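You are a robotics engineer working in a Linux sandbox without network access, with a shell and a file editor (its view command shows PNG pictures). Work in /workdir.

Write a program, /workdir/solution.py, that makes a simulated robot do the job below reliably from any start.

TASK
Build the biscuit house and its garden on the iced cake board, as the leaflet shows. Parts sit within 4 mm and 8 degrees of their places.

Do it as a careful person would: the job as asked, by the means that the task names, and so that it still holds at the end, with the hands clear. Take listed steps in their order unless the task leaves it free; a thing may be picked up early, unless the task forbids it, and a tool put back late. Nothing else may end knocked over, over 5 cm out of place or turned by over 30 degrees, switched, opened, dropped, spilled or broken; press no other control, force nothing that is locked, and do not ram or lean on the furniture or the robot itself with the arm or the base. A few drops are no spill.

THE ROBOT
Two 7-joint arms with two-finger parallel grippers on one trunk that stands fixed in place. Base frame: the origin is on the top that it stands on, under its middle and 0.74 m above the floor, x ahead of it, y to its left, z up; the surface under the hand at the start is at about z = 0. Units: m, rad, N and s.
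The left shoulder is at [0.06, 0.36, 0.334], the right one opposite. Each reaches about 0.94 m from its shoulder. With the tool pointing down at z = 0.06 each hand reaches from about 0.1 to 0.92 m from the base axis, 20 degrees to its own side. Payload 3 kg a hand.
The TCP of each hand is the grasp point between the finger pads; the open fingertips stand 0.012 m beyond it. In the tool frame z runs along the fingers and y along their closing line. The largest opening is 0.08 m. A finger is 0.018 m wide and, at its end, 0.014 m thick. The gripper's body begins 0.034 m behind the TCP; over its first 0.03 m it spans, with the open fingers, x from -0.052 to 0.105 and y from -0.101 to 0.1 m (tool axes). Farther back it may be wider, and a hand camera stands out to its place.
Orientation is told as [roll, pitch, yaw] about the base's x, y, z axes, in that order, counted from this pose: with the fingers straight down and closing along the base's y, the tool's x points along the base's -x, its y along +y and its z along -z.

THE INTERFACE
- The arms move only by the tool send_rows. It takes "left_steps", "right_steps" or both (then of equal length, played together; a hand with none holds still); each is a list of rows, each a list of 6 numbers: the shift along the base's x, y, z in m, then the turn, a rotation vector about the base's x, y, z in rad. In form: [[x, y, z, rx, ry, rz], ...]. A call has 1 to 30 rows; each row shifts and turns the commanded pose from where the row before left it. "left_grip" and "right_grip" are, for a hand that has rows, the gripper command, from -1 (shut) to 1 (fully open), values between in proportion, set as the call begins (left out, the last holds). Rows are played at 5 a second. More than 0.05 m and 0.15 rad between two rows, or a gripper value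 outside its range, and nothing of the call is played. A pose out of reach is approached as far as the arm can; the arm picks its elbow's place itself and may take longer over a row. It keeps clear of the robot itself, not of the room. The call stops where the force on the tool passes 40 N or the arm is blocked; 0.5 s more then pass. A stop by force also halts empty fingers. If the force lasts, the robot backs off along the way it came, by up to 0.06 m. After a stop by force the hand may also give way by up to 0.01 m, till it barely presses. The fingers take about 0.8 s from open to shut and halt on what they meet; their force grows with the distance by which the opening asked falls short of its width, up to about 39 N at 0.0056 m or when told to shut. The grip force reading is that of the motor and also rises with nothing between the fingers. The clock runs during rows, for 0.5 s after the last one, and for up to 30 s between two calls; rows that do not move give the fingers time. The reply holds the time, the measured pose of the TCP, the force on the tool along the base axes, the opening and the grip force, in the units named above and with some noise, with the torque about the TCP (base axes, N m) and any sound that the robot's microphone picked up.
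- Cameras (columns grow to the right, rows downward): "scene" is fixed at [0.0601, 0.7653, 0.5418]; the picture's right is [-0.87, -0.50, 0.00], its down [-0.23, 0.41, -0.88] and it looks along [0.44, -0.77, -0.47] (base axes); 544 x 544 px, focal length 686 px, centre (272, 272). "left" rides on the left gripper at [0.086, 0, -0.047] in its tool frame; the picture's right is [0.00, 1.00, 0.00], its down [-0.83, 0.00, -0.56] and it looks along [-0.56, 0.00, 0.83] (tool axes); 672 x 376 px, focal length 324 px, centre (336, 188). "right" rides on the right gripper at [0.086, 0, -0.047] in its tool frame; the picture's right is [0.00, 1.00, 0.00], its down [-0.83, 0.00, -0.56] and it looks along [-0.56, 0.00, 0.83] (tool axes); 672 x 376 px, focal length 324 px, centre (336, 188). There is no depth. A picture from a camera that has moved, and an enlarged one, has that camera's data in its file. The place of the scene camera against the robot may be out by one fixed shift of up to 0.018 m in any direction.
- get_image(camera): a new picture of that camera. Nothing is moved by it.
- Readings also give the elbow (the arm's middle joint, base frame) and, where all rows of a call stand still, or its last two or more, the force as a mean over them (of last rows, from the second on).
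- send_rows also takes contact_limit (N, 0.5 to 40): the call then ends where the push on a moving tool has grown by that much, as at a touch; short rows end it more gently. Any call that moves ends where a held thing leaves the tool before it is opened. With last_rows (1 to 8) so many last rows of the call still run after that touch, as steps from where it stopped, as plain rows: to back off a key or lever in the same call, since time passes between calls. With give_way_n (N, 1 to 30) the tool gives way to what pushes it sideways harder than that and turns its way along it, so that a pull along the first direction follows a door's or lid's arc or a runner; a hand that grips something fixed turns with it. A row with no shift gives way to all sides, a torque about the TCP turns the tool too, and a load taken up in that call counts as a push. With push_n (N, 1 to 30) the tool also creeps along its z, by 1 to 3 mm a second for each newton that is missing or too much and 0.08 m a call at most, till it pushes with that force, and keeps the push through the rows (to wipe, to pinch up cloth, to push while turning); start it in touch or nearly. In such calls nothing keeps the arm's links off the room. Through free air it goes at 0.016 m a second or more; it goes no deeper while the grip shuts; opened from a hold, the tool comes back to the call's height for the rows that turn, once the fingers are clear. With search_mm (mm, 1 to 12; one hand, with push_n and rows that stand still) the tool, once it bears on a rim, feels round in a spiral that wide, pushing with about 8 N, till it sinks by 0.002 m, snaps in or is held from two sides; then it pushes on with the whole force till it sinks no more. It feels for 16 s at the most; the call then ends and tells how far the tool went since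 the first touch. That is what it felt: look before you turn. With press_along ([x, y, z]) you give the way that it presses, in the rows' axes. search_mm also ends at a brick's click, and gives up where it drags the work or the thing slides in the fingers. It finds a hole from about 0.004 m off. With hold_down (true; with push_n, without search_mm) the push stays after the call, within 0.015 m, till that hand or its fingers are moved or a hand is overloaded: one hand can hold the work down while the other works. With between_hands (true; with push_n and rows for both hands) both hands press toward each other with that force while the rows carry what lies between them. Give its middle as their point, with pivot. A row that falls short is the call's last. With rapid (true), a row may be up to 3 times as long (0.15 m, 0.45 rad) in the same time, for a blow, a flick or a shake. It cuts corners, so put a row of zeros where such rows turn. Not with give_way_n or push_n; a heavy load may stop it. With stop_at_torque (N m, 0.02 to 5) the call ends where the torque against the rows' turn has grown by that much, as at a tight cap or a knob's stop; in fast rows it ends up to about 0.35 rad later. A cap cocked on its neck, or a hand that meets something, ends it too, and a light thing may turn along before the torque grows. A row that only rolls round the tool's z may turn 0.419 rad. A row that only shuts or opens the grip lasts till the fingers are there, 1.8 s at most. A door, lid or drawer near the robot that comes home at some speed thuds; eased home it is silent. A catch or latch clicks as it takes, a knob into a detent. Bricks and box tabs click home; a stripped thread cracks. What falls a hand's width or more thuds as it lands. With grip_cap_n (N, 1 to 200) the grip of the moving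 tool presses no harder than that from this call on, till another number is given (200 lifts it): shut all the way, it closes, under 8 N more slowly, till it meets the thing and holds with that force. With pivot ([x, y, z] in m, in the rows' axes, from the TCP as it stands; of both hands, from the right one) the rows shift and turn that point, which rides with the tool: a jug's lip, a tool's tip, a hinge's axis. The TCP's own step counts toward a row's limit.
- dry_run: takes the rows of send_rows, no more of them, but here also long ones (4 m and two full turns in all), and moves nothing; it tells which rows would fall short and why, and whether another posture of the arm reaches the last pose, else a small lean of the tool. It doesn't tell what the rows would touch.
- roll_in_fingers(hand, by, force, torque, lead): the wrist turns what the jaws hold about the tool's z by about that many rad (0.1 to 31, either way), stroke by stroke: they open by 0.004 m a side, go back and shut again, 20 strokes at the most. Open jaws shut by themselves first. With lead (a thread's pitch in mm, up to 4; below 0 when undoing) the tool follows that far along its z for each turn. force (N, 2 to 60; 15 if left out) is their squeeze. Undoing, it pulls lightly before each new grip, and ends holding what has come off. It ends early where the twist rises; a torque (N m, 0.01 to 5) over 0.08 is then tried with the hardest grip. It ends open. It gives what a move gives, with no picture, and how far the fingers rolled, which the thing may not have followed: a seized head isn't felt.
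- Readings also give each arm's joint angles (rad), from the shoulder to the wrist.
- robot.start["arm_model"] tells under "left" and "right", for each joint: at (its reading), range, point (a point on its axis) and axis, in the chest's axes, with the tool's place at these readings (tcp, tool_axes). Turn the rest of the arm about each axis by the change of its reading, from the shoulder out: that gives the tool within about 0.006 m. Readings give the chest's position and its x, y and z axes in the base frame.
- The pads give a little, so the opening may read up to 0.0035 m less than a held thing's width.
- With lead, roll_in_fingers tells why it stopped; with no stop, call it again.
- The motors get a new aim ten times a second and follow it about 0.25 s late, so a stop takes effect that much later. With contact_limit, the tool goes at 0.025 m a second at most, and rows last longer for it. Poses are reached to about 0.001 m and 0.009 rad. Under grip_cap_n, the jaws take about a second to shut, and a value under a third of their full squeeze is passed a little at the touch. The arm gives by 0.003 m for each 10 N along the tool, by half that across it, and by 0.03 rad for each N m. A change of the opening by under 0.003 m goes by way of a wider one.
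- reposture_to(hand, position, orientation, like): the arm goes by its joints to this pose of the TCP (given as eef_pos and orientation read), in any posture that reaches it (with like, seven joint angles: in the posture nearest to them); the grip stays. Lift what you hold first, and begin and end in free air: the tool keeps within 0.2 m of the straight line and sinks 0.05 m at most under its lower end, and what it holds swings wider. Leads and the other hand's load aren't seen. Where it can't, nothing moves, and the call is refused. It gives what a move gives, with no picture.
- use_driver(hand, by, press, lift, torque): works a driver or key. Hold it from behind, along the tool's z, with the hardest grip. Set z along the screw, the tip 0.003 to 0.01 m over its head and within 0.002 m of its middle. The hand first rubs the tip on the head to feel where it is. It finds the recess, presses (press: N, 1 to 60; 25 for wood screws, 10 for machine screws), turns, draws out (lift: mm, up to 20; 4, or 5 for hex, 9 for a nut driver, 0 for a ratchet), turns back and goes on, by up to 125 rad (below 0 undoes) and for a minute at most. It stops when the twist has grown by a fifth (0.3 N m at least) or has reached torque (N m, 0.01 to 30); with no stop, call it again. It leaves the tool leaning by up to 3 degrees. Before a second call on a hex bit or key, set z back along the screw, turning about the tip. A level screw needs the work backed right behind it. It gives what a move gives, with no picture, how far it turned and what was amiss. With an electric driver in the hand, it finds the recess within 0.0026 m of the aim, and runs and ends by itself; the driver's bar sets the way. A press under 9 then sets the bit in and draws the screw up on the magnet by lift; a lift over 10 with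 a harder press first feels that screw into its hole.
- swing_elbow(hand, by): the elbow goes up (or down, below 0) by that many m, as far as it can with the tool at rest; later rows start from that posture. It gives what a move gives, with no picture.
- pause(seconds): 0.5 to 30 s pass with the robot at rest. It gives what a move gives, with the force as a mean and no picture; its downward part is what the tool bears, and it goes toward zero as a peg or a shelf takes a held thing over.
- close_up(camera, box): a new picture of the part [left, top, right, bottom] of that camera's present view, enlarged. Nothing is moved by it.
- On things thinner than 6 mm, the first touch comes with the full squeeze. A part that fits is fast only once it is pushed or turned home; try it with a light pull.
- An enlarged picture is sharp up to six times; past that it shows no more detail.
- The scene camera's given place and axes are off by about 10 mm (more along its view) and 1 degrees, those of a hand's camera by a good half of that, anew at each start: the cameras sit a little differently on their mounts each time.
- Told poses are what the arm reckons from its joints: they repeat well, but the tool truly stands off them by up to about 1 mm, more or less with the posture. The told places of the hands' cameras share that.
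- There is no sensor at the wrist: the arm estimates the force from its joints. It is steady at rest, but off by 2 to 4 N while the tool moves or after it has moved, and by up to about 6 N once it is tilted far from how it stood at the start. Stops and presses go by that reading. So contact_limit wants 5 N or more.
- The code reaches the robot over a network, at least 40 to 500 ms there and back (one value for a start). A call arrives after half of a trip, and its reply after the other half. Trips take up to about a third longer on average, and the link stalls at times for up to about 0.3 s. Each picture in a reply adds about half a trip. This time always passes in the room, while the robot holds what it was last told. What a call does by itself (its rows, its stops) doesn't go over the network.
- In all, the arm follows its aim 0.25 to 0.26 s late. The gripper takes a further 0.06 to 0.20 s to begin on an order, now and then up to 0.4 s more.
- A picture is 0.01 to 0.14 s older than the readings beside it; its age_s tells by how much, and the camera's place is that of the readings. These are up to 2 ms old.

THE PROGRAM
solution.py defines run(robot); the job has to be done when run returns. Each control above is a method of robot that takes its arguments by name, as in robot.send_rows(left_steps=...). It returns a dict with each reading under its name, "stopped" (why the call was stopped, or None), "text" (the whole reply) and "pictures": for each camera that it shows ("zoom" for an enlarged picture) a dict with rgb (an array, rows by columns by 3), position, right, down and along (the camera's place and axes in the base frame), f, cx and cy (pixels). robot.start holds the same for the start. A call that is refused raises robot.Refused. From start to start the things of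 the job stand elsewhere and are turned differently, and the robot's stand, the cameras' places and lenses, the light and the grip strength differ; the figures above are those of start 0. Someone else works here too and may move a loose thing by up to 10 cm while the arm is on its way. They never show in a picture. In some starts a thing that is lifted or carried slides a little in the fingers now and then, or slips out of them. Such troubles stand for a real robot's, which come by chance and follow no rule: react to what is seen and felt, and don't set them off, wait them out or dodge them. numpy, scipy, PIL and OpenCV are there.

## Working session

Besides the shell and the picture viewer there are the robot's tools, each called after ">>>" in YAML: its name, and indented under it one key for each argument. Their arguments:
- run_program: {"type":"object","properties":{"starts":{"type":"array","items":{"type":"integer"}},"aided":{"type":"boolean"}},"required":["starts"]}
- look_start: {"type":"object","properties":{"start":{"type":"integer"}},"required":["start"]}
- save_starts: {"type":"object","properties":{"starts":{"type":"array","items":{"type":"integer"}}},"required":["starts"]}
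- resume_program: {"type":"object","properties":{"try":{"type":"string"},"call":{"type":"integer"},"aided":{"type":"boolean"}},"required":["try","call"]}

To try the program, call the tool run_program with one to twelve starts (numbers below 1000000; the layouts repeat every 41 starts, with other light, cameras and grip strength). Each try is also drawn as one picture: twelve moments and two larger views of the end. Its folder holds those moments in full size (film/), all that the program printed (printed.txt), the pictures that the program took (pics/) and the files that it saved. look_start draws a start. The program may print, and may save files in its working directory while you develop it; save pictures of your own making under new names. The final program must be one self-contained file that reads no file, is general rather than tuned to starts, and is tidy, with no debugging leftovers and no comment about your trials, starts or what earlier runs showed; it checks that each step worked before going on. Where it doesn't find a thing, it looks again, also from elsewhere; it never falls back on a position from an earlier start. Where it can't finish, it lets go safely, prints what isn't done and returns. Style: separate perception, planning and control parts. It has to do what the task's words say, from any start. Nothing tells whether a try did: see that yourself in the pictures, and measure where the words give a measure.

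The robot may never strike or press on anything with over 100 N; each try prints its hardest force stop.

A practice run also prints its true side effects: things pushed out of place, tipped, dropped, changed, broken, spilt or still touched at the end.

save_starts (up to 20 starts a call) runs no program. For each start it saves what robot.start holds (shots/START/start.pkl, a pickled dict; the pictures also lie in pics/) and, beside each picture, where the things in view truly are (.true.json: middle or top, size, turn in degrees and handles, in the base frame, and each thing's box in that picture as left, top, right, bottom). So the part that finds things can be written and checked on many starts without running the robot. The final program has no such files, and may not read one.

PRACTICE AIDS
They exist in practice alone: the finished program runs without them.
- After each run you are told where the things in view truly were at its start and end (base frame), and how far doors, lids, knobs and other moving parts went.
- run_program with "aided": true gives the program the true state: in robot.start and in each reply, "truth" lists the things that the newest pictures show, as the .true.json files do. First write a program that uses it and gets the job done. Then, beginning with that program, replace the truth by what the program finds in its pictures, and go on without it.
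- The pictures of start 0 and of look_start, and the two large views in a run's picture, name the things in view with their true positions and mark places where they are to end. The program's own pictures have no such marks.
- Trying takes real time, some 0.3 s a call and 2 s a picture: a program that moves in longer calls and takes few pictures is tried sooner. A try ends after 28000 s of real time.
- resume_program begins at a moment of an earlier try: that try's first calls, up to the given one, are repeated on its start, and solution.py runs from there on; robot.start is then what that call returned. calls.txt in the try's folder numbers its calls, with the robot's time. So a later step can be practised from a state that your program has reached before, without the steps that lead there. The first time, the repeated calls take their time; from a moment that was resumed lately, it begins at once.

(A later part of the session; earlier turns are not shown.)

View /tmp/a.png

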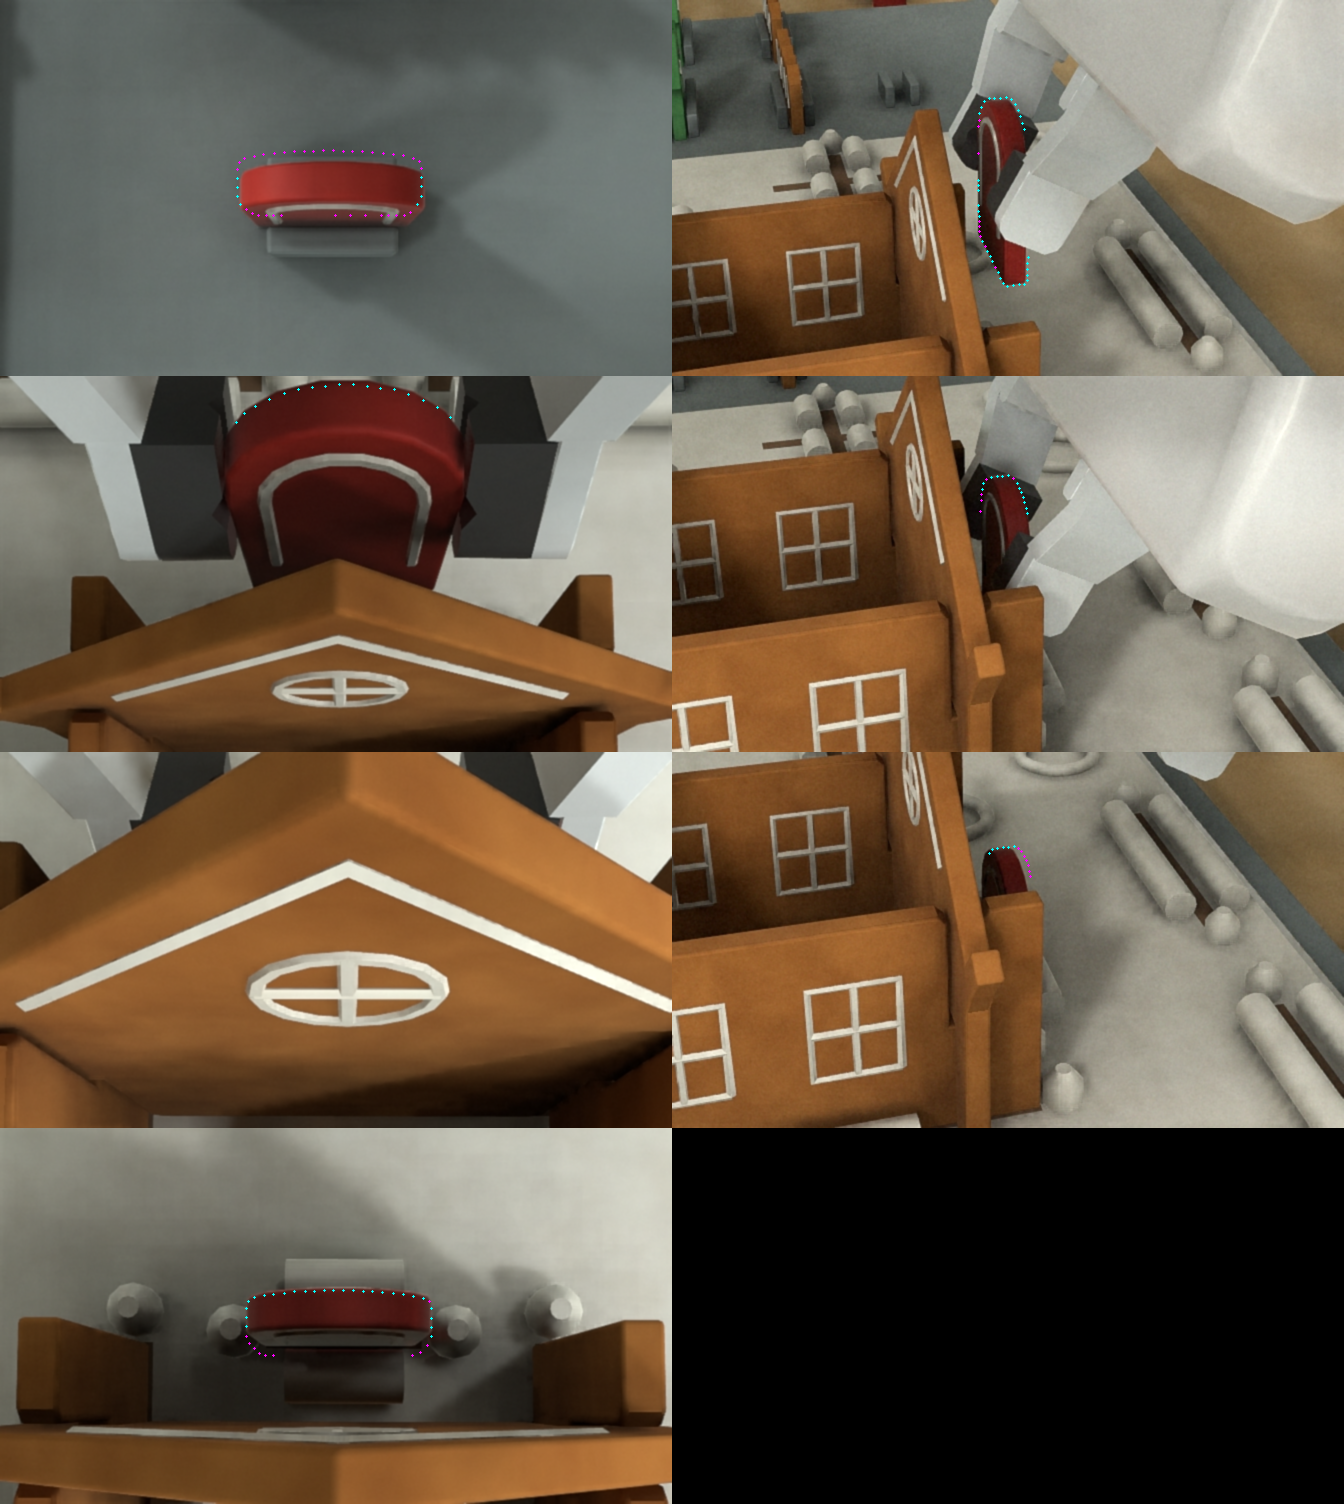

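```bash
cd /workdir; wc -l src/*; cat src/00_head.py src/10_kit.py
```

```text
  205 src/00_head.py
  187 src/10_kit.py
  128 src/20_robot.py
  506 src/30_see.py
  277 src/40_plan.py
  113 src/50_body.py
  291 src/60_task.py
 1707 total
"""Builds the biscuit house and its garden on the iced cake board, in the leaflet's order.

The file has five parts: shapes, known sizes (the kit, the room and the robot), perception (where
things are), planning (how to take, carry and set them down) and control (moving and checking).
Poses are 4 x 4 matrices; lengths are in metres unless a name or a comment says mm.
"""
import heapq
import itertools
from collections import Counter
from dataclasses import dataclass, field
from functools import cached_property, lru_cache

import cv2
import numpy as np
from scipy.linalg import block_diag
from scipy.ndimage import gaussian_filter1d, grey_closing, maximum_filter1d, minimum_filter1d
from scipy.optimize import least_squares
from scipy.spatial import cKDTree
from scipy.spatial.transform import Rotation

MM = 0.001
DEGREE = np.pi / 180
HANDS = ("left", "right")
OTHER = {"left": "right", "right": "left"}
X, Y, Z = np.eye(3)
RANDOM = np.random.default_rng(0)


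class Setback(Exception):
    """A step did not work; the caller looks again and tries anew."""


# ======================================================================================
# Shapes
# ======================================================================================

GRAIN = 3 * MM  # spacing of the points that stand for a surface


def turn(rotvec):
    return Rotation.from_rotvec(rotvec).as_matrix()


def turn_vector(matrix):
    return Rotation.from_matrix(matrix).as_rotvec()


def pose(place=(0, 0, 0), axes=np.eye(3)):
    result = np.eye(4)
    result[:3, :3], result[:3, 3] = axes, place
    return result


def spot(x, y, z=0, yaw=0):
    """A pose from mm and degrees."""
    return pose(np.array([x, y, z]) * MM, turn(Z * yaw * DEGREE))


def inverse(frame):
    return pose(-frame[:3, :3].T @ frame[:3, 3], frame[:3, :3].T)


def apply(frame, points):
    return points @ frame[:3, :3].T + frame[:3, 3]


def about(point, rotvec):
    """The motion that turns space about a point."""
    axes = turn(rotvec)
    return pose(point - axes @ point, axes)


def shifted(frame, by):
    return pose(by) @ frame


def difference(start, end):
    """The shift and the rotation vector that lead from one pose to another."""
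    return np.r_[end[:3, 3] - start[:3, 3], turn_vector(end[:3, :3] @ start[:3, :3].T)]


def length(vectors):
    return np.sqrt(np.einsum("...i,...i", vectors, vectors))


def unit(vectors):
    return vectors / np.maximum(length(vectors), 1e-12)[..., None]


def angle(first, second):
    return np.arccos(np.clip(unit(first) @ unit(second), -1, 1))


def balls(points, radius):
    """Rows of centre and radius."""
    return np.c_[points, np.broadcast_to(radius, len(points))]


def along_lines(starts, ends, spacing):
    """Evenly spread points on line segments, and the segments' directions at them."""
    counts = np.maximum(1, np.round(length(ends - starts) / spacing)).astype(int)
    line = np.repeat(np.arange(len(counts)), counts)
    share = (np.arange(len(line)) - (np.cumsum(counts) - counts)[line] + 0.5) / counts[line]
    return starts[line] + share[:, None] * (ends - starts)[line], unit(ends - starts)[line]


class Solid:
    """A closed mesh; its faces run anticlockwise as seen from outside."""

    def __init__(self, vertices, faces):
        self.vertices, self.faces = vertices, [np.array(face) for face in faces]
        self.normals = unit(np.array([np.cross(vertices[f], vertices[np.roll(f, -1)]).sum(0) for f in self.faces]))
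        self.anchors = vertices[[face[0] for face in faces]]
        owner = {(a, b): k for k, face in enumerate(self.faces) for a, b in zip(face, np.roll(face, -1))}
        self.edges = np.array([(a, b, k, owner[b, a]) for (a, b), k in owner.items()])
        self.middle = (vertices.max(0) + vertices.min(0)) / 2
        self.half = np.ptp(vertices, axis=0) / 2

    @cached_property
    def skin(self):
        """Points all over the surface."""
        a, b = self.edges[self.edges[:, 0] < self.edges[:, 1], :2].T
        points = [self.vertices, along_lines(self.vertices[a], self.vertices[b], GRAIN)[0]]
        for face, normal in zip(self.faces, self.normals):
            corners = self.vertices[face]
            first = unit(corners[1] - corners[0])
            axes = np.array([first, np.cross(normal, first)])
            flat = ((corners - corners[0]) @ axes.T / GRAIN).astype(np.float32)
            grid = itertools.product(*(np.arange(low, high).tolist() for low, high in zip(flat.min(0), flat.max(0))))
            inner = [point for point in grid if cv2.pointPolygonTest(flat, point, True) > 0.3]
            points.append(corners[0] + np.reshape(inner, (-1, 2)) @ axes * GRAIN)
        return np.vstack(points)

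    def outline(self, eye):
        """Points on the silhouette as seen from eye, and the direction out of it at each."""
        facing = ((eye - self.anchors) * self.normals).sum(1) > 0
        starts, ends = self.vertices[self.edges[facing[self.edges[:, 2]] & ~facing[self.edges[:, 3]], :2].T]
        shortening = length(np.cross(unit(ends - starts), unit(eye - starts)))
        points, tangents = along_lines(starts, ends, 1.5 * MM / (shortening + 0.01))
        outward = unit(np.cross(tangents, eye - points))
        axes = np.linalg.svd((self.middle - eye)[None])[2]

        def seen(places):
            local = (places - eye) @ axes.T
            return np.clip(local[:, 1:] / local[:, :1], -4, 4)

        low, span = seen(self.vertices).min(0), np.ptp(seen(self.vertices), axis=0)
        corners, beside = (np.int32(10.5 + 280 * (seen(p) - low) / span) for p in (self.vertices, points + MM * outward))
        shadow = np.zeros((301, 301), np.uint8)
        for face in itertools.compress(self.faces, facing):
            cv2.fillPoly(shadow, [corners[face]], 1)
        clear = shadow[tuple(beside.clip(0, 300).T[::-1])] == 0
        return points[clear], outward[clear]


def prism(outline, thickness):
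    """An anticlockwise outline in the x-z plane (mm), drawn out along y."""
    n = len(outline)
    vertices = np.vstack([np.insert(np.array(outline, float), 1, side * thickness / 2, 1) for side in (-1, 1)])
    rim = [[k, k + n, (k + 1) % n + n, (k + 1) % n] for k in range(n)]
    return Solid(vertices * MM, [list(range(n)), list(range(2 * n - 1, n - 1, -1))] + rim)


def plate(right_half, thickness=6):
    """A prism that is the same on both sides of x = 0, from its right half read upwards."""
    return prism(right_half + [(-x, z) for x, z in right_half[::-1] if x], thickness)


def lathe(profile, sides):
    """A profile of (radius, height) pairs in mm, turned about z."""
    angles = np.arange(sides) * 2 * np.pi / sides
    vertices = np.array([(r * np.cos(a), r * np.sin(a), z) for r, z in profile for a in angles])
    index = np.arange(len(vertices)).reshape(-1, sides)
    bands = [[low[k - 1], low[k], high[k], high[k - 1]] for low, high in zip(index, index[1:]) for k in range(sides)]
    return Solid(vertices * MM, [index[0, ::-1], index[-1]] + bands)


class Boxes:
    """Boxes along the axes of one frame, each given by its x, y and z limits in mm."""

    def __init__(self, limits, frame=np.eye(4)):
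        self.limits = np.sort(np.array(limits, float), axis=2) * MM
        self.middle, self.half = self.limits.mean(2), np.ptp(self.limits, axis=2) / 2
        self.frame = frame

    def distance(self, points):
        """From each point to the nearest box, negative inside."""
        local = self.frame[:3, :3].T @ (points.reshape(-1, 3) - self.frame[:3, 3]).T
        out = np.array([np.abs(local[k] - self.middle[:, k, None]) - self.half[:, k, None] for k in range(3)])
        gaps = np.sqrt((np.maximum(out, 0) ** 2).sum(0)) + np.minimum(out.max(0), 0)
        return gaps.min(0).reshape(points.shape[:-1])

    def corners(self):
        signs = np.array(list(itertools.product((-1, 1), repeat=3)))
        return apply(self.frame, (self.middle + self.half * signs[:, None]).reshape(-1, 3))

    def skin(self, spacing=GRAIN):
        """Points all over the boxes' faces."""
        points = []
        for middle, half in zip(self.middle, self.half):
            grid = np.stack(np.meshgrid(*(np.linspace(-1, 1, 2 + int(2 * h / spacing)) for h in half)), -1)
            points.append(middle + half * grid[np.abs(grid).max(-1) == 1])
        return apply(self.frame, np.vstack(points))


# ======================================================================================
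# Known sizes: the kit and the leaflet
# ======================================================================================

HALF_TURNS = (spot(0, 0), spot(0, 0, yaw=180))


@dataclass
class Pinch:
    """Where the pads may meet a part (mm), the line they close along, and how poor a choice it is."""
    point: tuple
    cost: float = 0
    closing: tuple = (0, 1, 0)
    width: float = 6
    shallow: tuple = (0,)  # how far the pads' middles may stay short of the point


@dataclass(eq=False)
class Kind:
    """A sort of part. Its origin is the middle of its foot, x runs along it and z up."""
    name: str
    colour: str
    solid: Solid
    sinks: float = 0  # mm that it goes down between its neighbours
    pinches: list = ()
    twins: tuple = HALF_TURNS  # the motions that leave it looking the same
    rests: tuple = ((0, 0), (90, 0))  # turns about x and y, in degrees, in which it comes to rest
    squeeze: float = 15
    trim: Solid = None  # a white piece on it
    is_plate: bool = True
    is_round: bool = False

    @cached_property
    def coats(self):
        """The piece of each colour."""
        return {self.colour: self.solid, **({"white": self.trim} if self.trim else {})}

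    @cached_property
    def skin(self):
        return np.vstack([solid.skin for solid in self.coats.values()])

    @cached_property
    def radius(self):
        return length(self.skin - self.solid.middle).max()

    @cached_property
    def probes(self):
        """A few points spread evenly over the coloured surface."""
        skin = self.solid.skin
        chosen, gap = [], length(skin - self.solid.middle) + 1
        for _ in range(64):
            chosen.append(skin[gap.argmax()])
            gap = np.minimum(gap, length(skin - chosen[-1]))
        return np.array(chosen)

    def middle(self, frame):
        return apply(frame, self.solid.middle)

    def like(self, frame, model):
        """The same pose, described so that its axes come nearest to those of model."""
        if self.is_round:
            swing = frame[:3, :3].T @ model[:3, :3]
            return frame @ pose(axes=turn(Z * np.arctan2(swing[1, 0] - swing[0, 1], swing[0, 0] + swing[1, 1])))
        return max((frame @ twin for twin in self.twins), key=lambda same: (same[:3, :3] * model[:3, :3]).sum())

    def offset(self, frame, goal):
        """How far the part's middle is from that in the goal pose, and by what angle it is turned."""
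        return length(self.middle(frame) - self.middle(goal)), length(difference(self.like(frame, goal), goal)[3:])


WALL = Kind("wall", "biscuit",
            plate([(62, 0), (62, 58), (50, 58), (48, 56), (48, 28.5), (40, 28.5), (40, 56), (38, 58)]), 11,
            [Pinch((0, 0, 46)), Pinch((25, 0, 46), 1)])
GABLE = Kind("gable", "biscuit",
             plate([(34, 0), (36, 2), (36, 29.5), (44, 29.5), (44, 2), (46, 0), (54, 0), (54, 40), (66, 56.2),
                    (61.4, 60), (55.7, 53.3), (0, 100)]), 58,
             [Pinch((0, 0, 81)), Pinch((22, 0, 66), 1)])
ROOF = Kind("roof", "chocolate", plate([(67, 0), (67, 70)]), 12,
            [Pinch((0, 0, 58)), Pinch((61, 0, 45), 1, shallow=(0, 3)), Pinch((61, 0, 35), 1, shallow=(0, 3))],
            twins=HALF_TURNS + tuple(twin @ about(35 * MM * Z, np.pi * Y) for twin in HALF_TURNS))
DOOR = Kind("door", "red", plate([(15, 0), (15, 30), (13.9, 35.7), (10.6, 40.6), (5.7, 43.9), (0, 45)]), 11,
            [Pinch((0, 0, 24), 0, (1, 0, 0), 30, (0, 3)), Pinch((0, 0, 33))])
SHORT_TREE = Kind("short tree half", "green",
                  plate([(28, 0), (16.2, 24), (23, 24), (11.3, 48), (6, 48), (4, 46), (4, 23.5)]), 11,
                  [Pinch((0, 0, 28)), Pinch((0, 0, 37), 0.1, shallow=(0, 4))])
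TALL_TREE = Kind("tall tree half", "green",
                 plate([(4, 24.5), (4, 2), (6, 0), (28, 0), (16.2, 24), (23, 24), (11, 48), (16, 48), (0, 75)]), 48,
                 [Pinch((0, 0, 60), shallow=(0, 3, 5))])
FENCE = Kind("fence", "biscuit", plate([(35, 0), (35, 26.4), (28, 34), (21, 26.4), (14, 34), (7, 26.4), (0, 34)]), 11,
             [Pinch((0, 0, 22), shallow=(0, 3, 5)), Pinch((26, 0, 23), 0.7, shallow=(0, 3, 5))])
CHIMNEY = Kind("chimney", "red", plate([(0, 14.2), (17, 0), (17, 38)], 20), 16,
               [Pinch((0, 0, 26), 0, (1, 0, 0), 34), Pinch((0, 0, 26), 0.3, (0, 1, 0), 20)],
               rests=((0, 0), (90, 0), (0, 90), (180, 0)), squeeze=12, trim=plate([(19, 38), (19, 42)], 24),
               is_plate=False)
ORANGE, PURPLE, YELLOW = (
    Kind(colour + " gumdrop", colour, lathe([(9.5, 0), (8.6, 9), (7, 15), (4, 19)], 24), 6,
         [Pinch((0, 0, 10), width=18, shallow=(2, 6))], twins=tuple(spot(0, 0, yaw=yaw) for yaw in range(0, 360, 15)),
         rests=((0, 0), (96, 0), (122, 0), (180, 0)), squeeze=5, is_plate=False, is_round=True)
    for colour in ("orange", "purple", "yellow"))

HOUSE = spot(35, 60)
PITCH = 40 * DEGREE
EAVE = HOUSE @ spot(0, 0, 100) @ pose(axes=turn(X * (np.pi / 2 - PITCH))) @ spot(0, 3, -72.3)
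TREES = ((68, -65), (-5, -115))

# The leaflet's steps: which kind goes where, from the middle of the board's top.
LEAFLET = [
    [(WALL, HOUSE @ spot(0, y)) for y in (-40, 40)],
    [(GABLE, HOUSE @ spot(x, 0, yaw=90)) for x in (44, -44)],
    [(DOOR, HOUSE @ spot(-64, 0, yaw=90))],
    [(ROOF, HOUSE @ twin @ inverse(HOUSE) @ EAVE) for twin in HALF_TURNS],
    [(CHIMNEY, HOUSE @ spot(0, 0, 93.6, 90))],
    [(SHORT_TREE, spot(x, y, yaw=90)) for x, y in TREES],
    [(TALL_TREE, spot(x, y)) for x, y in TREES],
    [(FENCE, spot(-98, y, yaw=90)) for y in (115, 5)],
    [(ORANGE, spot(-85, -130)), (PURPLE, spot(-85, -78)), (YELLOW, spot(-35, -40))],
]
PLACES = [place for step in LEAFLET for place in step]
RAILS = {WALL: [(-32, 32)], DOOR: [(-11, 11)], FENCE: [(-31, 31)], SHORT_TREE: [(-26, -9), (9, 26)]}


def piped_icing():
    """Points on the rails, end stops and rings that are piped on the board."""
    stop = lathe([(5, 0), (4.6, 6), (2, 11)], 10).skin
    ring = lathe([(16, 2), (15, 4), (13.5, 4.6), (12, 4), (11, 2)], 32).vertices
    bead = [(8.7 + 5 * np.cos(a), 5 + 5 * np.sin(a)) for a in np.arange(12) * np.pi / 6]
    points = []
    for kind, frame in PLACES:
        if kind.is_round:
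            points.append(apply(frame, ring))
        for side in (-1, 1) if kind in RAILS else ():
            points.append(apply(frame, stop + side * (kind.solid.half[0] + 6 * MM) * X))
            rail = [(x, side * y, z) for low, high in RAILS[kind]
                    for x in np.linspace(low, high, (high - low) // 3 + 1) for y, z in bead]
            points.append(apply(frame, np.array(rail) * MM))
    return np.vstack(points)


class Marks:
    """The brown strips on the board that show where the biscuits stand."""
    middle = np.zeros(3)

    def __init__(self):
        corners = np.array([(-1, -1, 0), (1, -1, 0), (1, 1, 0), (-1, 1, 0)])
        feet = [(frame, np.abs(kind.solid.vertices[kind.solid.vertices[:, 2] == 0]).max(0))
                for kind, frame in PLACES if kind.is_plate and kind is not ROOF]
        self.strips = np.array([apply(frame, corners * half) for frame, half in feet])
        points, tangents = along_lines(self.strips.reshape(-1, 3), np.roll(self.strips, -1, 1).reshape(-1, 3), 2 * MM)
        beside = points + 2 * MM * np.cross(tangents, Z)
        crossed = np.any([(np.abs(apply(inverse(frame), beside)) < half + MM).all(1) for frame, half in feet], 0)
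        plain = ~crossed & (cKDTree(ICING).query(points)[0] > 5 * MM)
        self.points, self.tangents = points[plain], tangents[plain]
        self.vertices = self.strips.reshape(-1, 3)

    def outline(self, eye):
        return self.points, unit(np.cross(self.tangents, eye - self.points))


ICING = piped_icing()
MARKS = Marks()
BOARD = Kind("board", "mark", MARKS)
BOARD_HEIGHT = 22.6 * MM

# The slots of the tray that carries the board, each made for one kind, and points on their rails.
SLOTS = [(kind, spot(x, y, -12.6, 90)) for kind, xs, ys in (
    (WALL, (-115, -69), (290,)), (ROOF, (-23, 23), (290,)), (GABLE, (69, 115), (290,)), (DOOR, (-50,), (-235,)),
    (FENCE, (5,), (-235, -340)), (SHORT_TREE, (60,), (-235, -340)), (TALL_TREE, (115,), (-235, -340)))
    for x in xs for y in ys]
SLOT_RAILS = np.vstack([Boxes([(np.array([-1, 1]) * (kind.solid.half[0] / MM - 7), (side * 4, side * 8), (0, 10))
                               for side in (-1, 1)], frame).skin() for kind, frame in SLOTS])

# The board, the tray and the table under it, and the zones round them to keep out of (mm, as in LEAFLET).
SUPPORTS = [((-120, 120), (-160, 160), (-30, 0)),
            ((-145, 140), (-400, 410), (-30, -12.6)),
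            ((-1000, 1000), (-1500, 1500), (-500, -22.6))]
FURNITURE = [((-1000, 1000), (-900, -655), (-30, 1500)),  # wall
             ((330, 900), (-700, -25), (-30, 305)),  # cabinet
             ((370, 900), (-700, -25), (300, 600)),  # what stands on it
             ((12, 335), (-700, -435), (330, 510)),  # shelf and what lies on it
             ((45, 80), (-700, -470), (220, 340)),  # its brackets
             ((265, 305), (-700, -470), (220, 340)),
             ((135, 310), (415, 600), (-30, 45))]  # towel
LEAFLET_STAND = spot(168, 190, -22) @ pose(axes=turn(Y * 27 * DEGREE))
LEAFLET_ZONE = [((0, 60), (-218, 218), (0, 305))]
WORK_AREA = [((-330, 330), (-640, 520), (-25, 150))]
```

```bash
cd /workdir; cat src/20_robot.py; cat src/50_body.py
```

```text
# ======================================================================================
# Known sizes: the robot
# ======================================================================================

TOOL_DOWN = np.diag([-1.0, 1.0, -1.0])
CAMERA = pose((0.086, 0, -0.047), turn(-34.2 * DEGREE * Y) @ turn(np.pi / 2 * Z))
PAD = 3 * MM * Z  # the middle of the pads, from the TCP
WIDEST = 0.08
EASY_POSTURE = np.array([0.3, 0, 0, 2.2, 0, 1.1, -0.4])
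TRUNK = Boxes([((-250, 0), (-80, 80), (-100, 1500)), ((-250, 60), (-110, 110), (-100, 80))])
PARKED = np.array([0.1, -1.05, 0, 2.72, 0, 1.45, 0.1])

# The hand behind its fingers, with a little to spare: body, flange, wrist, plug, camera, camera stalk.
PALM = [((-21, 21), (-105, 105), (-110, -32)), ((-35, 35), (-35, 35), (-110, -87)),
        ((-48, 48), (-92, 92), (-155, -105)), ((-55, -20), (-18, 18), (-83, -42)),
        ((73, 114), (-18, 18), (-87, -47)), ((20, 55), (-9, 9), (-102, -77)), ((55, 85), (-9, 9), (-93, -67))]
PALM_SKIN = Boxes(PALM[:3]).skin(25 * MM)
PALM_BALLS = np.array([(0, y, z, 28) for y in (-84, -56, -28, 0, 28, 56, 84) for z in (-54, -88)]
                      + [(0, y, -130, 48) for y in (-45, 0, 45)]
                      + [(-38, 0, -62, 26), (93, 0, -67, 24), (60, 0, -83, 16), (35, 0, -92, 16)]) * MM


def fingers(opening):
    """The limits of the boxes that make up both fingers; the first four are the pads."""
    steps = [(9, (0, 14.5), (-6, 10)), (7, (0, 14.5), (10, 12)), (9.3, (6, 17.5), (-10, -6)),
             (9.8, (6, 21), (-15, -10)), (10.5, (6, 26.5), (-35, -15))]
    return [((-x, x), side * (np.array(ys) + opening / 2 / MM), zs) for x, ys, zs in steps for side in (-1, 1)]


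def finger_balls(opening):
    return np.array([(0, side * (opening / 2 / MM + y), z, 15) for side in (-1, 1) for y, z in ((7, 2), (16, -20))]) * MM


class Arm:
    """The kinematics and the rough bulk of one arm. Postures are rows of seven joint angles."""

    def __init__(self, start, hand):
        model = start["arm_model"][hand]
        chest = pose(start["chest position"], turn(turn_vector(np.transpose(start["chest axes"]))))
        self.hand, self.zero, self.range = hand, np.array(model["at"]), np.array(model["range"]).T
        self.points = apply(chest, np.array(model["point"]))
        self.axes = unit(np.array(model["axis"])) @ chest[:3, :3].T
        self.tool_at_zero = chest @ pose(model["tcp"], turn(turn_vector(np.transpose(model["tool_axes"]))))
        self.cross = np.array([np.cross(np.eye(3), axis) for axis in self.axes])
        self.links, self.bulk = self._bulk()
        self.offsets = np.zeros(7)  # by how much the joints truly stand off their readings

    def _bulk(self):
        """Balls that fill the links, and for each the last joint that moves it."""
        shoulder, _, upper, elbow, wrist = self.points[:5]
        forearm = self.axes[4] * np.sign(self.axes[4] @ (wrist - elbow))
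        bulge = self.axes[5] * (-1 if self.hand == "left" else 1)
        rows = [(0, shoulder - drop * Z, r) for drop, r in ((0.3, 0.095), (0.23, 0.08), (0.16, 0.075), (0.09, 0.075))]
        rows += [(1, shoulder + side * 0.065 * self.axes[1], 0.072) for side in (-1, 0, 1)]
        rows += [(1, shoulder + share * (upper - shoulder), 0.07) for share in (0.3, 0.5, 0.7, 0.9)]
        rows += [(2, elbow + side * 0.055 * self.axes[3], 0.066) for side in (-1, 1)]
        rows += [(4, wrist - back * forearm + out * bulge, r) for back, out, r in (
            (0.31, 0, 0.066), (0.24, 0, 0.064), (0.18, 0.04, 0.055), (0.12, 0.07, 0.05), (0.06, 0.08, 0.05),
            (0, 0.07, 0.062), (0, 0, 0.058))]
        rows += [(5, apply(self.tool_at_zero, -back * Z), 0.056) for back in (0.245, 0.19)]
        return np.array([row[0] for row in rows]), np.array([(*row[1], row[2]) for row in rows])

    def motions(self, postures):
        """For each posture and joint, how the link behind that joint has moved from the model's posture."""
        change = (np.atleast_2d(postures) - self.zero)[..., None, None]
        result = np.zeros(change.shape[:2] + (4, 4))
        result[..., :3, :3] = np.eye(3) + np.sin(change) * self.cross + (1 - np.cos(change)) * (self.cross @ self.cross)
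        result[..., :3, 3] = self.points - (result[..., :3, :3] @ self.points[..., None])[..., 0]
        result[..., 3, 3] = 1
        for joint in range(1, 7):
            result[:, joint] = result[:, joint - 1] @ result[:, joint]
        return result

    def tool(self, posture):
        return self.motions(posture)[0, 6] @ self.tool_at_zero

    def error(self, posture):
        """The motion from where the arm reckons its tool to where it truly is."""
        return self.tool(posture + self.offsets) @ inverse(self.tool(posture))

    def joints(self, moved):
        """The joints' axes, and a point on each, after the motions."""
        turned = moved[..., :3, :3]
        return (turned @ self.axes[..., None])[..., 0], (turned @ self.points[..., None])[..., 0] + moved[..., :3, 3]

    def balls(self, postures, on_tool):
        """The balls of the links, and then those that ride on the tool, in each posture."""
        bulk = np.vstack([self.bulk, balls(apply(self.tool_at_zero, on_tool[:, :3]), on_tool[:, 3])])
        moved = self.motions(postures)[:, np.r_[self.links, np.full(len(on_tool), 6)]]
        result = (moved @ balls(bulk[:, :3], 1)[..., None])[..., 0]
        result[..., 3] = bulk[:, 3]
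        return result

    def approach(self, postures, target, rounds=8, ease=0.0, margin=0.06):
        """Bend each posture as little as can be till its tool is at target; also tells which got there."""
        for count in range(rounds + 1):
            moved = self.motions(postures)
            tools = moved[:, 6] @ self.tool_at_zero
            miss = np.c_[target[:3, 3] - tools[:, :3, 3],
                         0.3 * turn_vector(target[:3, :3] @ tools[:, :3, :3].transpose(0, 2, 1))]
            if count == rounds:
                return postures, length(miss) < MM
            axes, points = self.joints(moved)
            rates = np.concatenate([np.cross(axes, tools[:, None, :3, 3] - points), 0.3 * axes], 2)
            pull = -ease * self._strain(postures)[1] * (count < rounds - 4)
            miss -= (pull[:, None] @ rates)[:, 0]
            damped = rates.transpose(0, 2, 1) @ rates + 1e-4 * np.eye(6)
            step = pull + (rates @ np.linalg.solve(damped, miss[..., None]))[..., 0]
            step /= np.maximum(1, np.abs(step).max(1, keepdims=True) / (0.5 if ease else 0.15))
            postures = np.clip(postures + step, self.range[0] + margin, self.range[1] - margin)

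    def _strain(self, postures):
        """How awkward each posture is, and the gradient of that."""
        weights = np.array([0.1, 0.1, 0.3, 0.1, 0.2, 0.1, 0.03])
        over = postures - np.clip(postures, self.range[0] + 0.35, self.range[1] - 0.35)
        off = postures - EASY_POSTURE
        return (weights * off ** 2 + 4 * over ** 2).sum(-1), 2 * weights * off + 8 * over

    def strain(self, postures):
        return self._strain(postures)[0]

    def postures(self, target):
        """Postures that put the tool at target, the easiest first."""
        seeds = EASY_POSTURE + RANDOM.normal(size=(24, 7)) * [0.8, 0.5, 0.8, 0.3, 0.9, 0.6, 1.6]
        found, good = self.approach(np.clip(seeds, *self.range), target, 26, ease=0.2, margin=0.14)
        return found[good][np.argsort(self.strain(found[good]))]


# ======================================================================================
# Control: moving and taking pictures
# ======================================================================================

TOUCH = 7  # N by which the push may grow before a guarded move ends
BRISK, GENTLE, CREEP = 0.1, 0.025, 0.009  # m/s


class Body:
    """The robot's controls and latest readings, and the parts in its hands."""

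    def __init__(self, robot):
        self.robot, self.readings = robot, dict(robot.start)
        self.arms = {hand: Arm(robot.start, hand) for hand in HANDS}
        self.lenses = {hand: Lens(self.arms[hand]) for hand in HANDS}
        self.whole_pictures = {}
        self.held = {}  # hand: (part, its pose in the tool's frame)

    def _call(self, control, **arguments):
        reply = getattr(self.robot, control)(**arguments)
        self.readings.update(reply)
        for hand, (part, seat) in self.held.items():
            part.pose = self.tool(hand) @ seat
        return reply

    def tool(self, hand):
        axes = Rotation.from_euler("xyz", self.readings[hand + "_orientation"]).as_matrix() @ TOOL_DOWN
        return self.arms[hand].error(self.posture(hand)) @ pose(self.readings[hand + "_eef_pos"], axes)

    def posture(self, hand):
        return np.array(self.readings[hand + "_joint angles"])

    def opening(self, hand):
        return self.readings[hand + "_gripper_width"]

    def load(self, hand):
        return self.held[hand][0] if hand in self.held else None

    def on_tool(self, hand):
        """Balls round the hand and what it holds."""
        result = [PALM_BALLS, finger_balls(self.opening(hand))]
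        if hand in self.held:
            part, seat = self.held[hand]
            result.append(balls(apply(seat, part.kind.probes), 8 * MM))
        return np.vstack(result)

    def _rows(self, hand, rows, **options):
        """Play rows; tells whether they ran without a stop."""
        for first in range(0, len(rows), 30):
            if self._call("send_rows", **{hand + "_steps": rows[first:first + 30].tolist()}, **options)["stopped"]:
                return False
        return True

    def is_at(self, hand, target, within):
        miss = difference(self.tool(hand), target)
        return length(miss[:3]) < within and length(miss[3:]) < 0.03

    def glide(self, hand, target, speed=BRISK, touch=None):
        """Move the tool straight to a pose; tells whether it got there."""
        way = difference(self.tool(hand), target)
        count = int(max(length(way[:3]) / (speed / 5), length(way[3:]) / 0.06)) + 1
        self._rows(hand, np.tile(way / count, (count, 1)), **({"contact_limit": touch} if touch else {}))
        return self.is_at(hand, target, 2 * MM)

    def feel(self, hand, target):
        """Creep to a pose, and go on after a touch only as long as that gains ground; tells whether it got there."""
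        while True:
            before = length(difference(self.tool(hand), target)[:3])
            if self.glide(hand, target, CREEP, TOUCH):
                return True
            if length(difference(self.tool(hand), target)[:3]) > before - 2 * MM:
                return False

    def swing(self, hand, posture):
        """Go to a posture by the joints, in stretches short enough that they turn evenly; False if refused."""
        start = self.posture(hand)
        for stop in np.linspace(start, posture, 2 + int(np.abs(posture - start)[:6].max() / 1.1))[1:]:
            tool = self.arms[hand].tool(stop)
            orientation = Rotation.from_matrix(tool[:3, :3] @ TOOL_DOWN).as_euler("xyz")
            try:
                reply = self._call("reposture_to", hand=hand, position=tool[:3, 3].tolist(),
                                   orientation=orientation.tolist(), like=stop.tolist())
            except self.robot.Refused:
                return False
            if not self.is_at(hand, tool, 8 * MM):
                raise Setback(f"the {hand} arm did not arrive: {reply['stopped']}")
        return True

    def set_fingers(self, hand, opening, squeeze=15):
        grip = {hand + "_grip": float(2 * opening / WIDEST - 1)}
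        self._rows(hand, np.zeros((9 if opening == 0 else 4, 6)), grip_cap_n=squeeze, **grip)

    def view(self, hand, focus=None):
        """A picture of a hand's camera, enlarged to the focus points if there are any."""
        if focus is None or hand not in self.whole_pictures:
            picture = self.whole_pictures[hand] = self._call("get_image", camera=hand)["pictures"][hand]
        else:
            whole = self.whole_pictures[hand]
            size = np.array(np.shape(whole["rgb"])[1::-1])
            local = apply(inverse(self.tool(hand) @ CAMERA @ self.lenses[hand].mount), focus)
            scale = whole["f"] / np.maximum(local[:, 2:], 0.02)
            low, high = ((local[:, :2] + rim) * scale + (whole["cx"], whole["cy"]) for rim in (-0.025, 0.025))
            low, high = np.clip(low.min(0), 0, size), np.clip(high.max(0), 0, size)
            span = size * max(((high - low) / size).max(), 0.22)
            corner = np.clip((low + high - span) / 2, 0, size - span)
            picture = self._call("close_up", camera=hand, box=np.r_[corner, corner + span].tolist())["pictures"]["zoom"]
        other = OTHER[hand]
        blockers = [self.arms[other].balls(self.posture(other), PALM_BALLS)[0],
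                    self.arms[hand].balls(self.posture(hand), PALM_BALLS[:0])[0, self.arms[hand].links < 2]]
        blockers += [balls(Boxes(fingers(self.opening(side)), self.tool(side)).skin(), 0.7 * GRAIN) for side in HANDS]
        return View(picture, self.lenses[hand], self.posture(hand), np.vstack(blockers))
```

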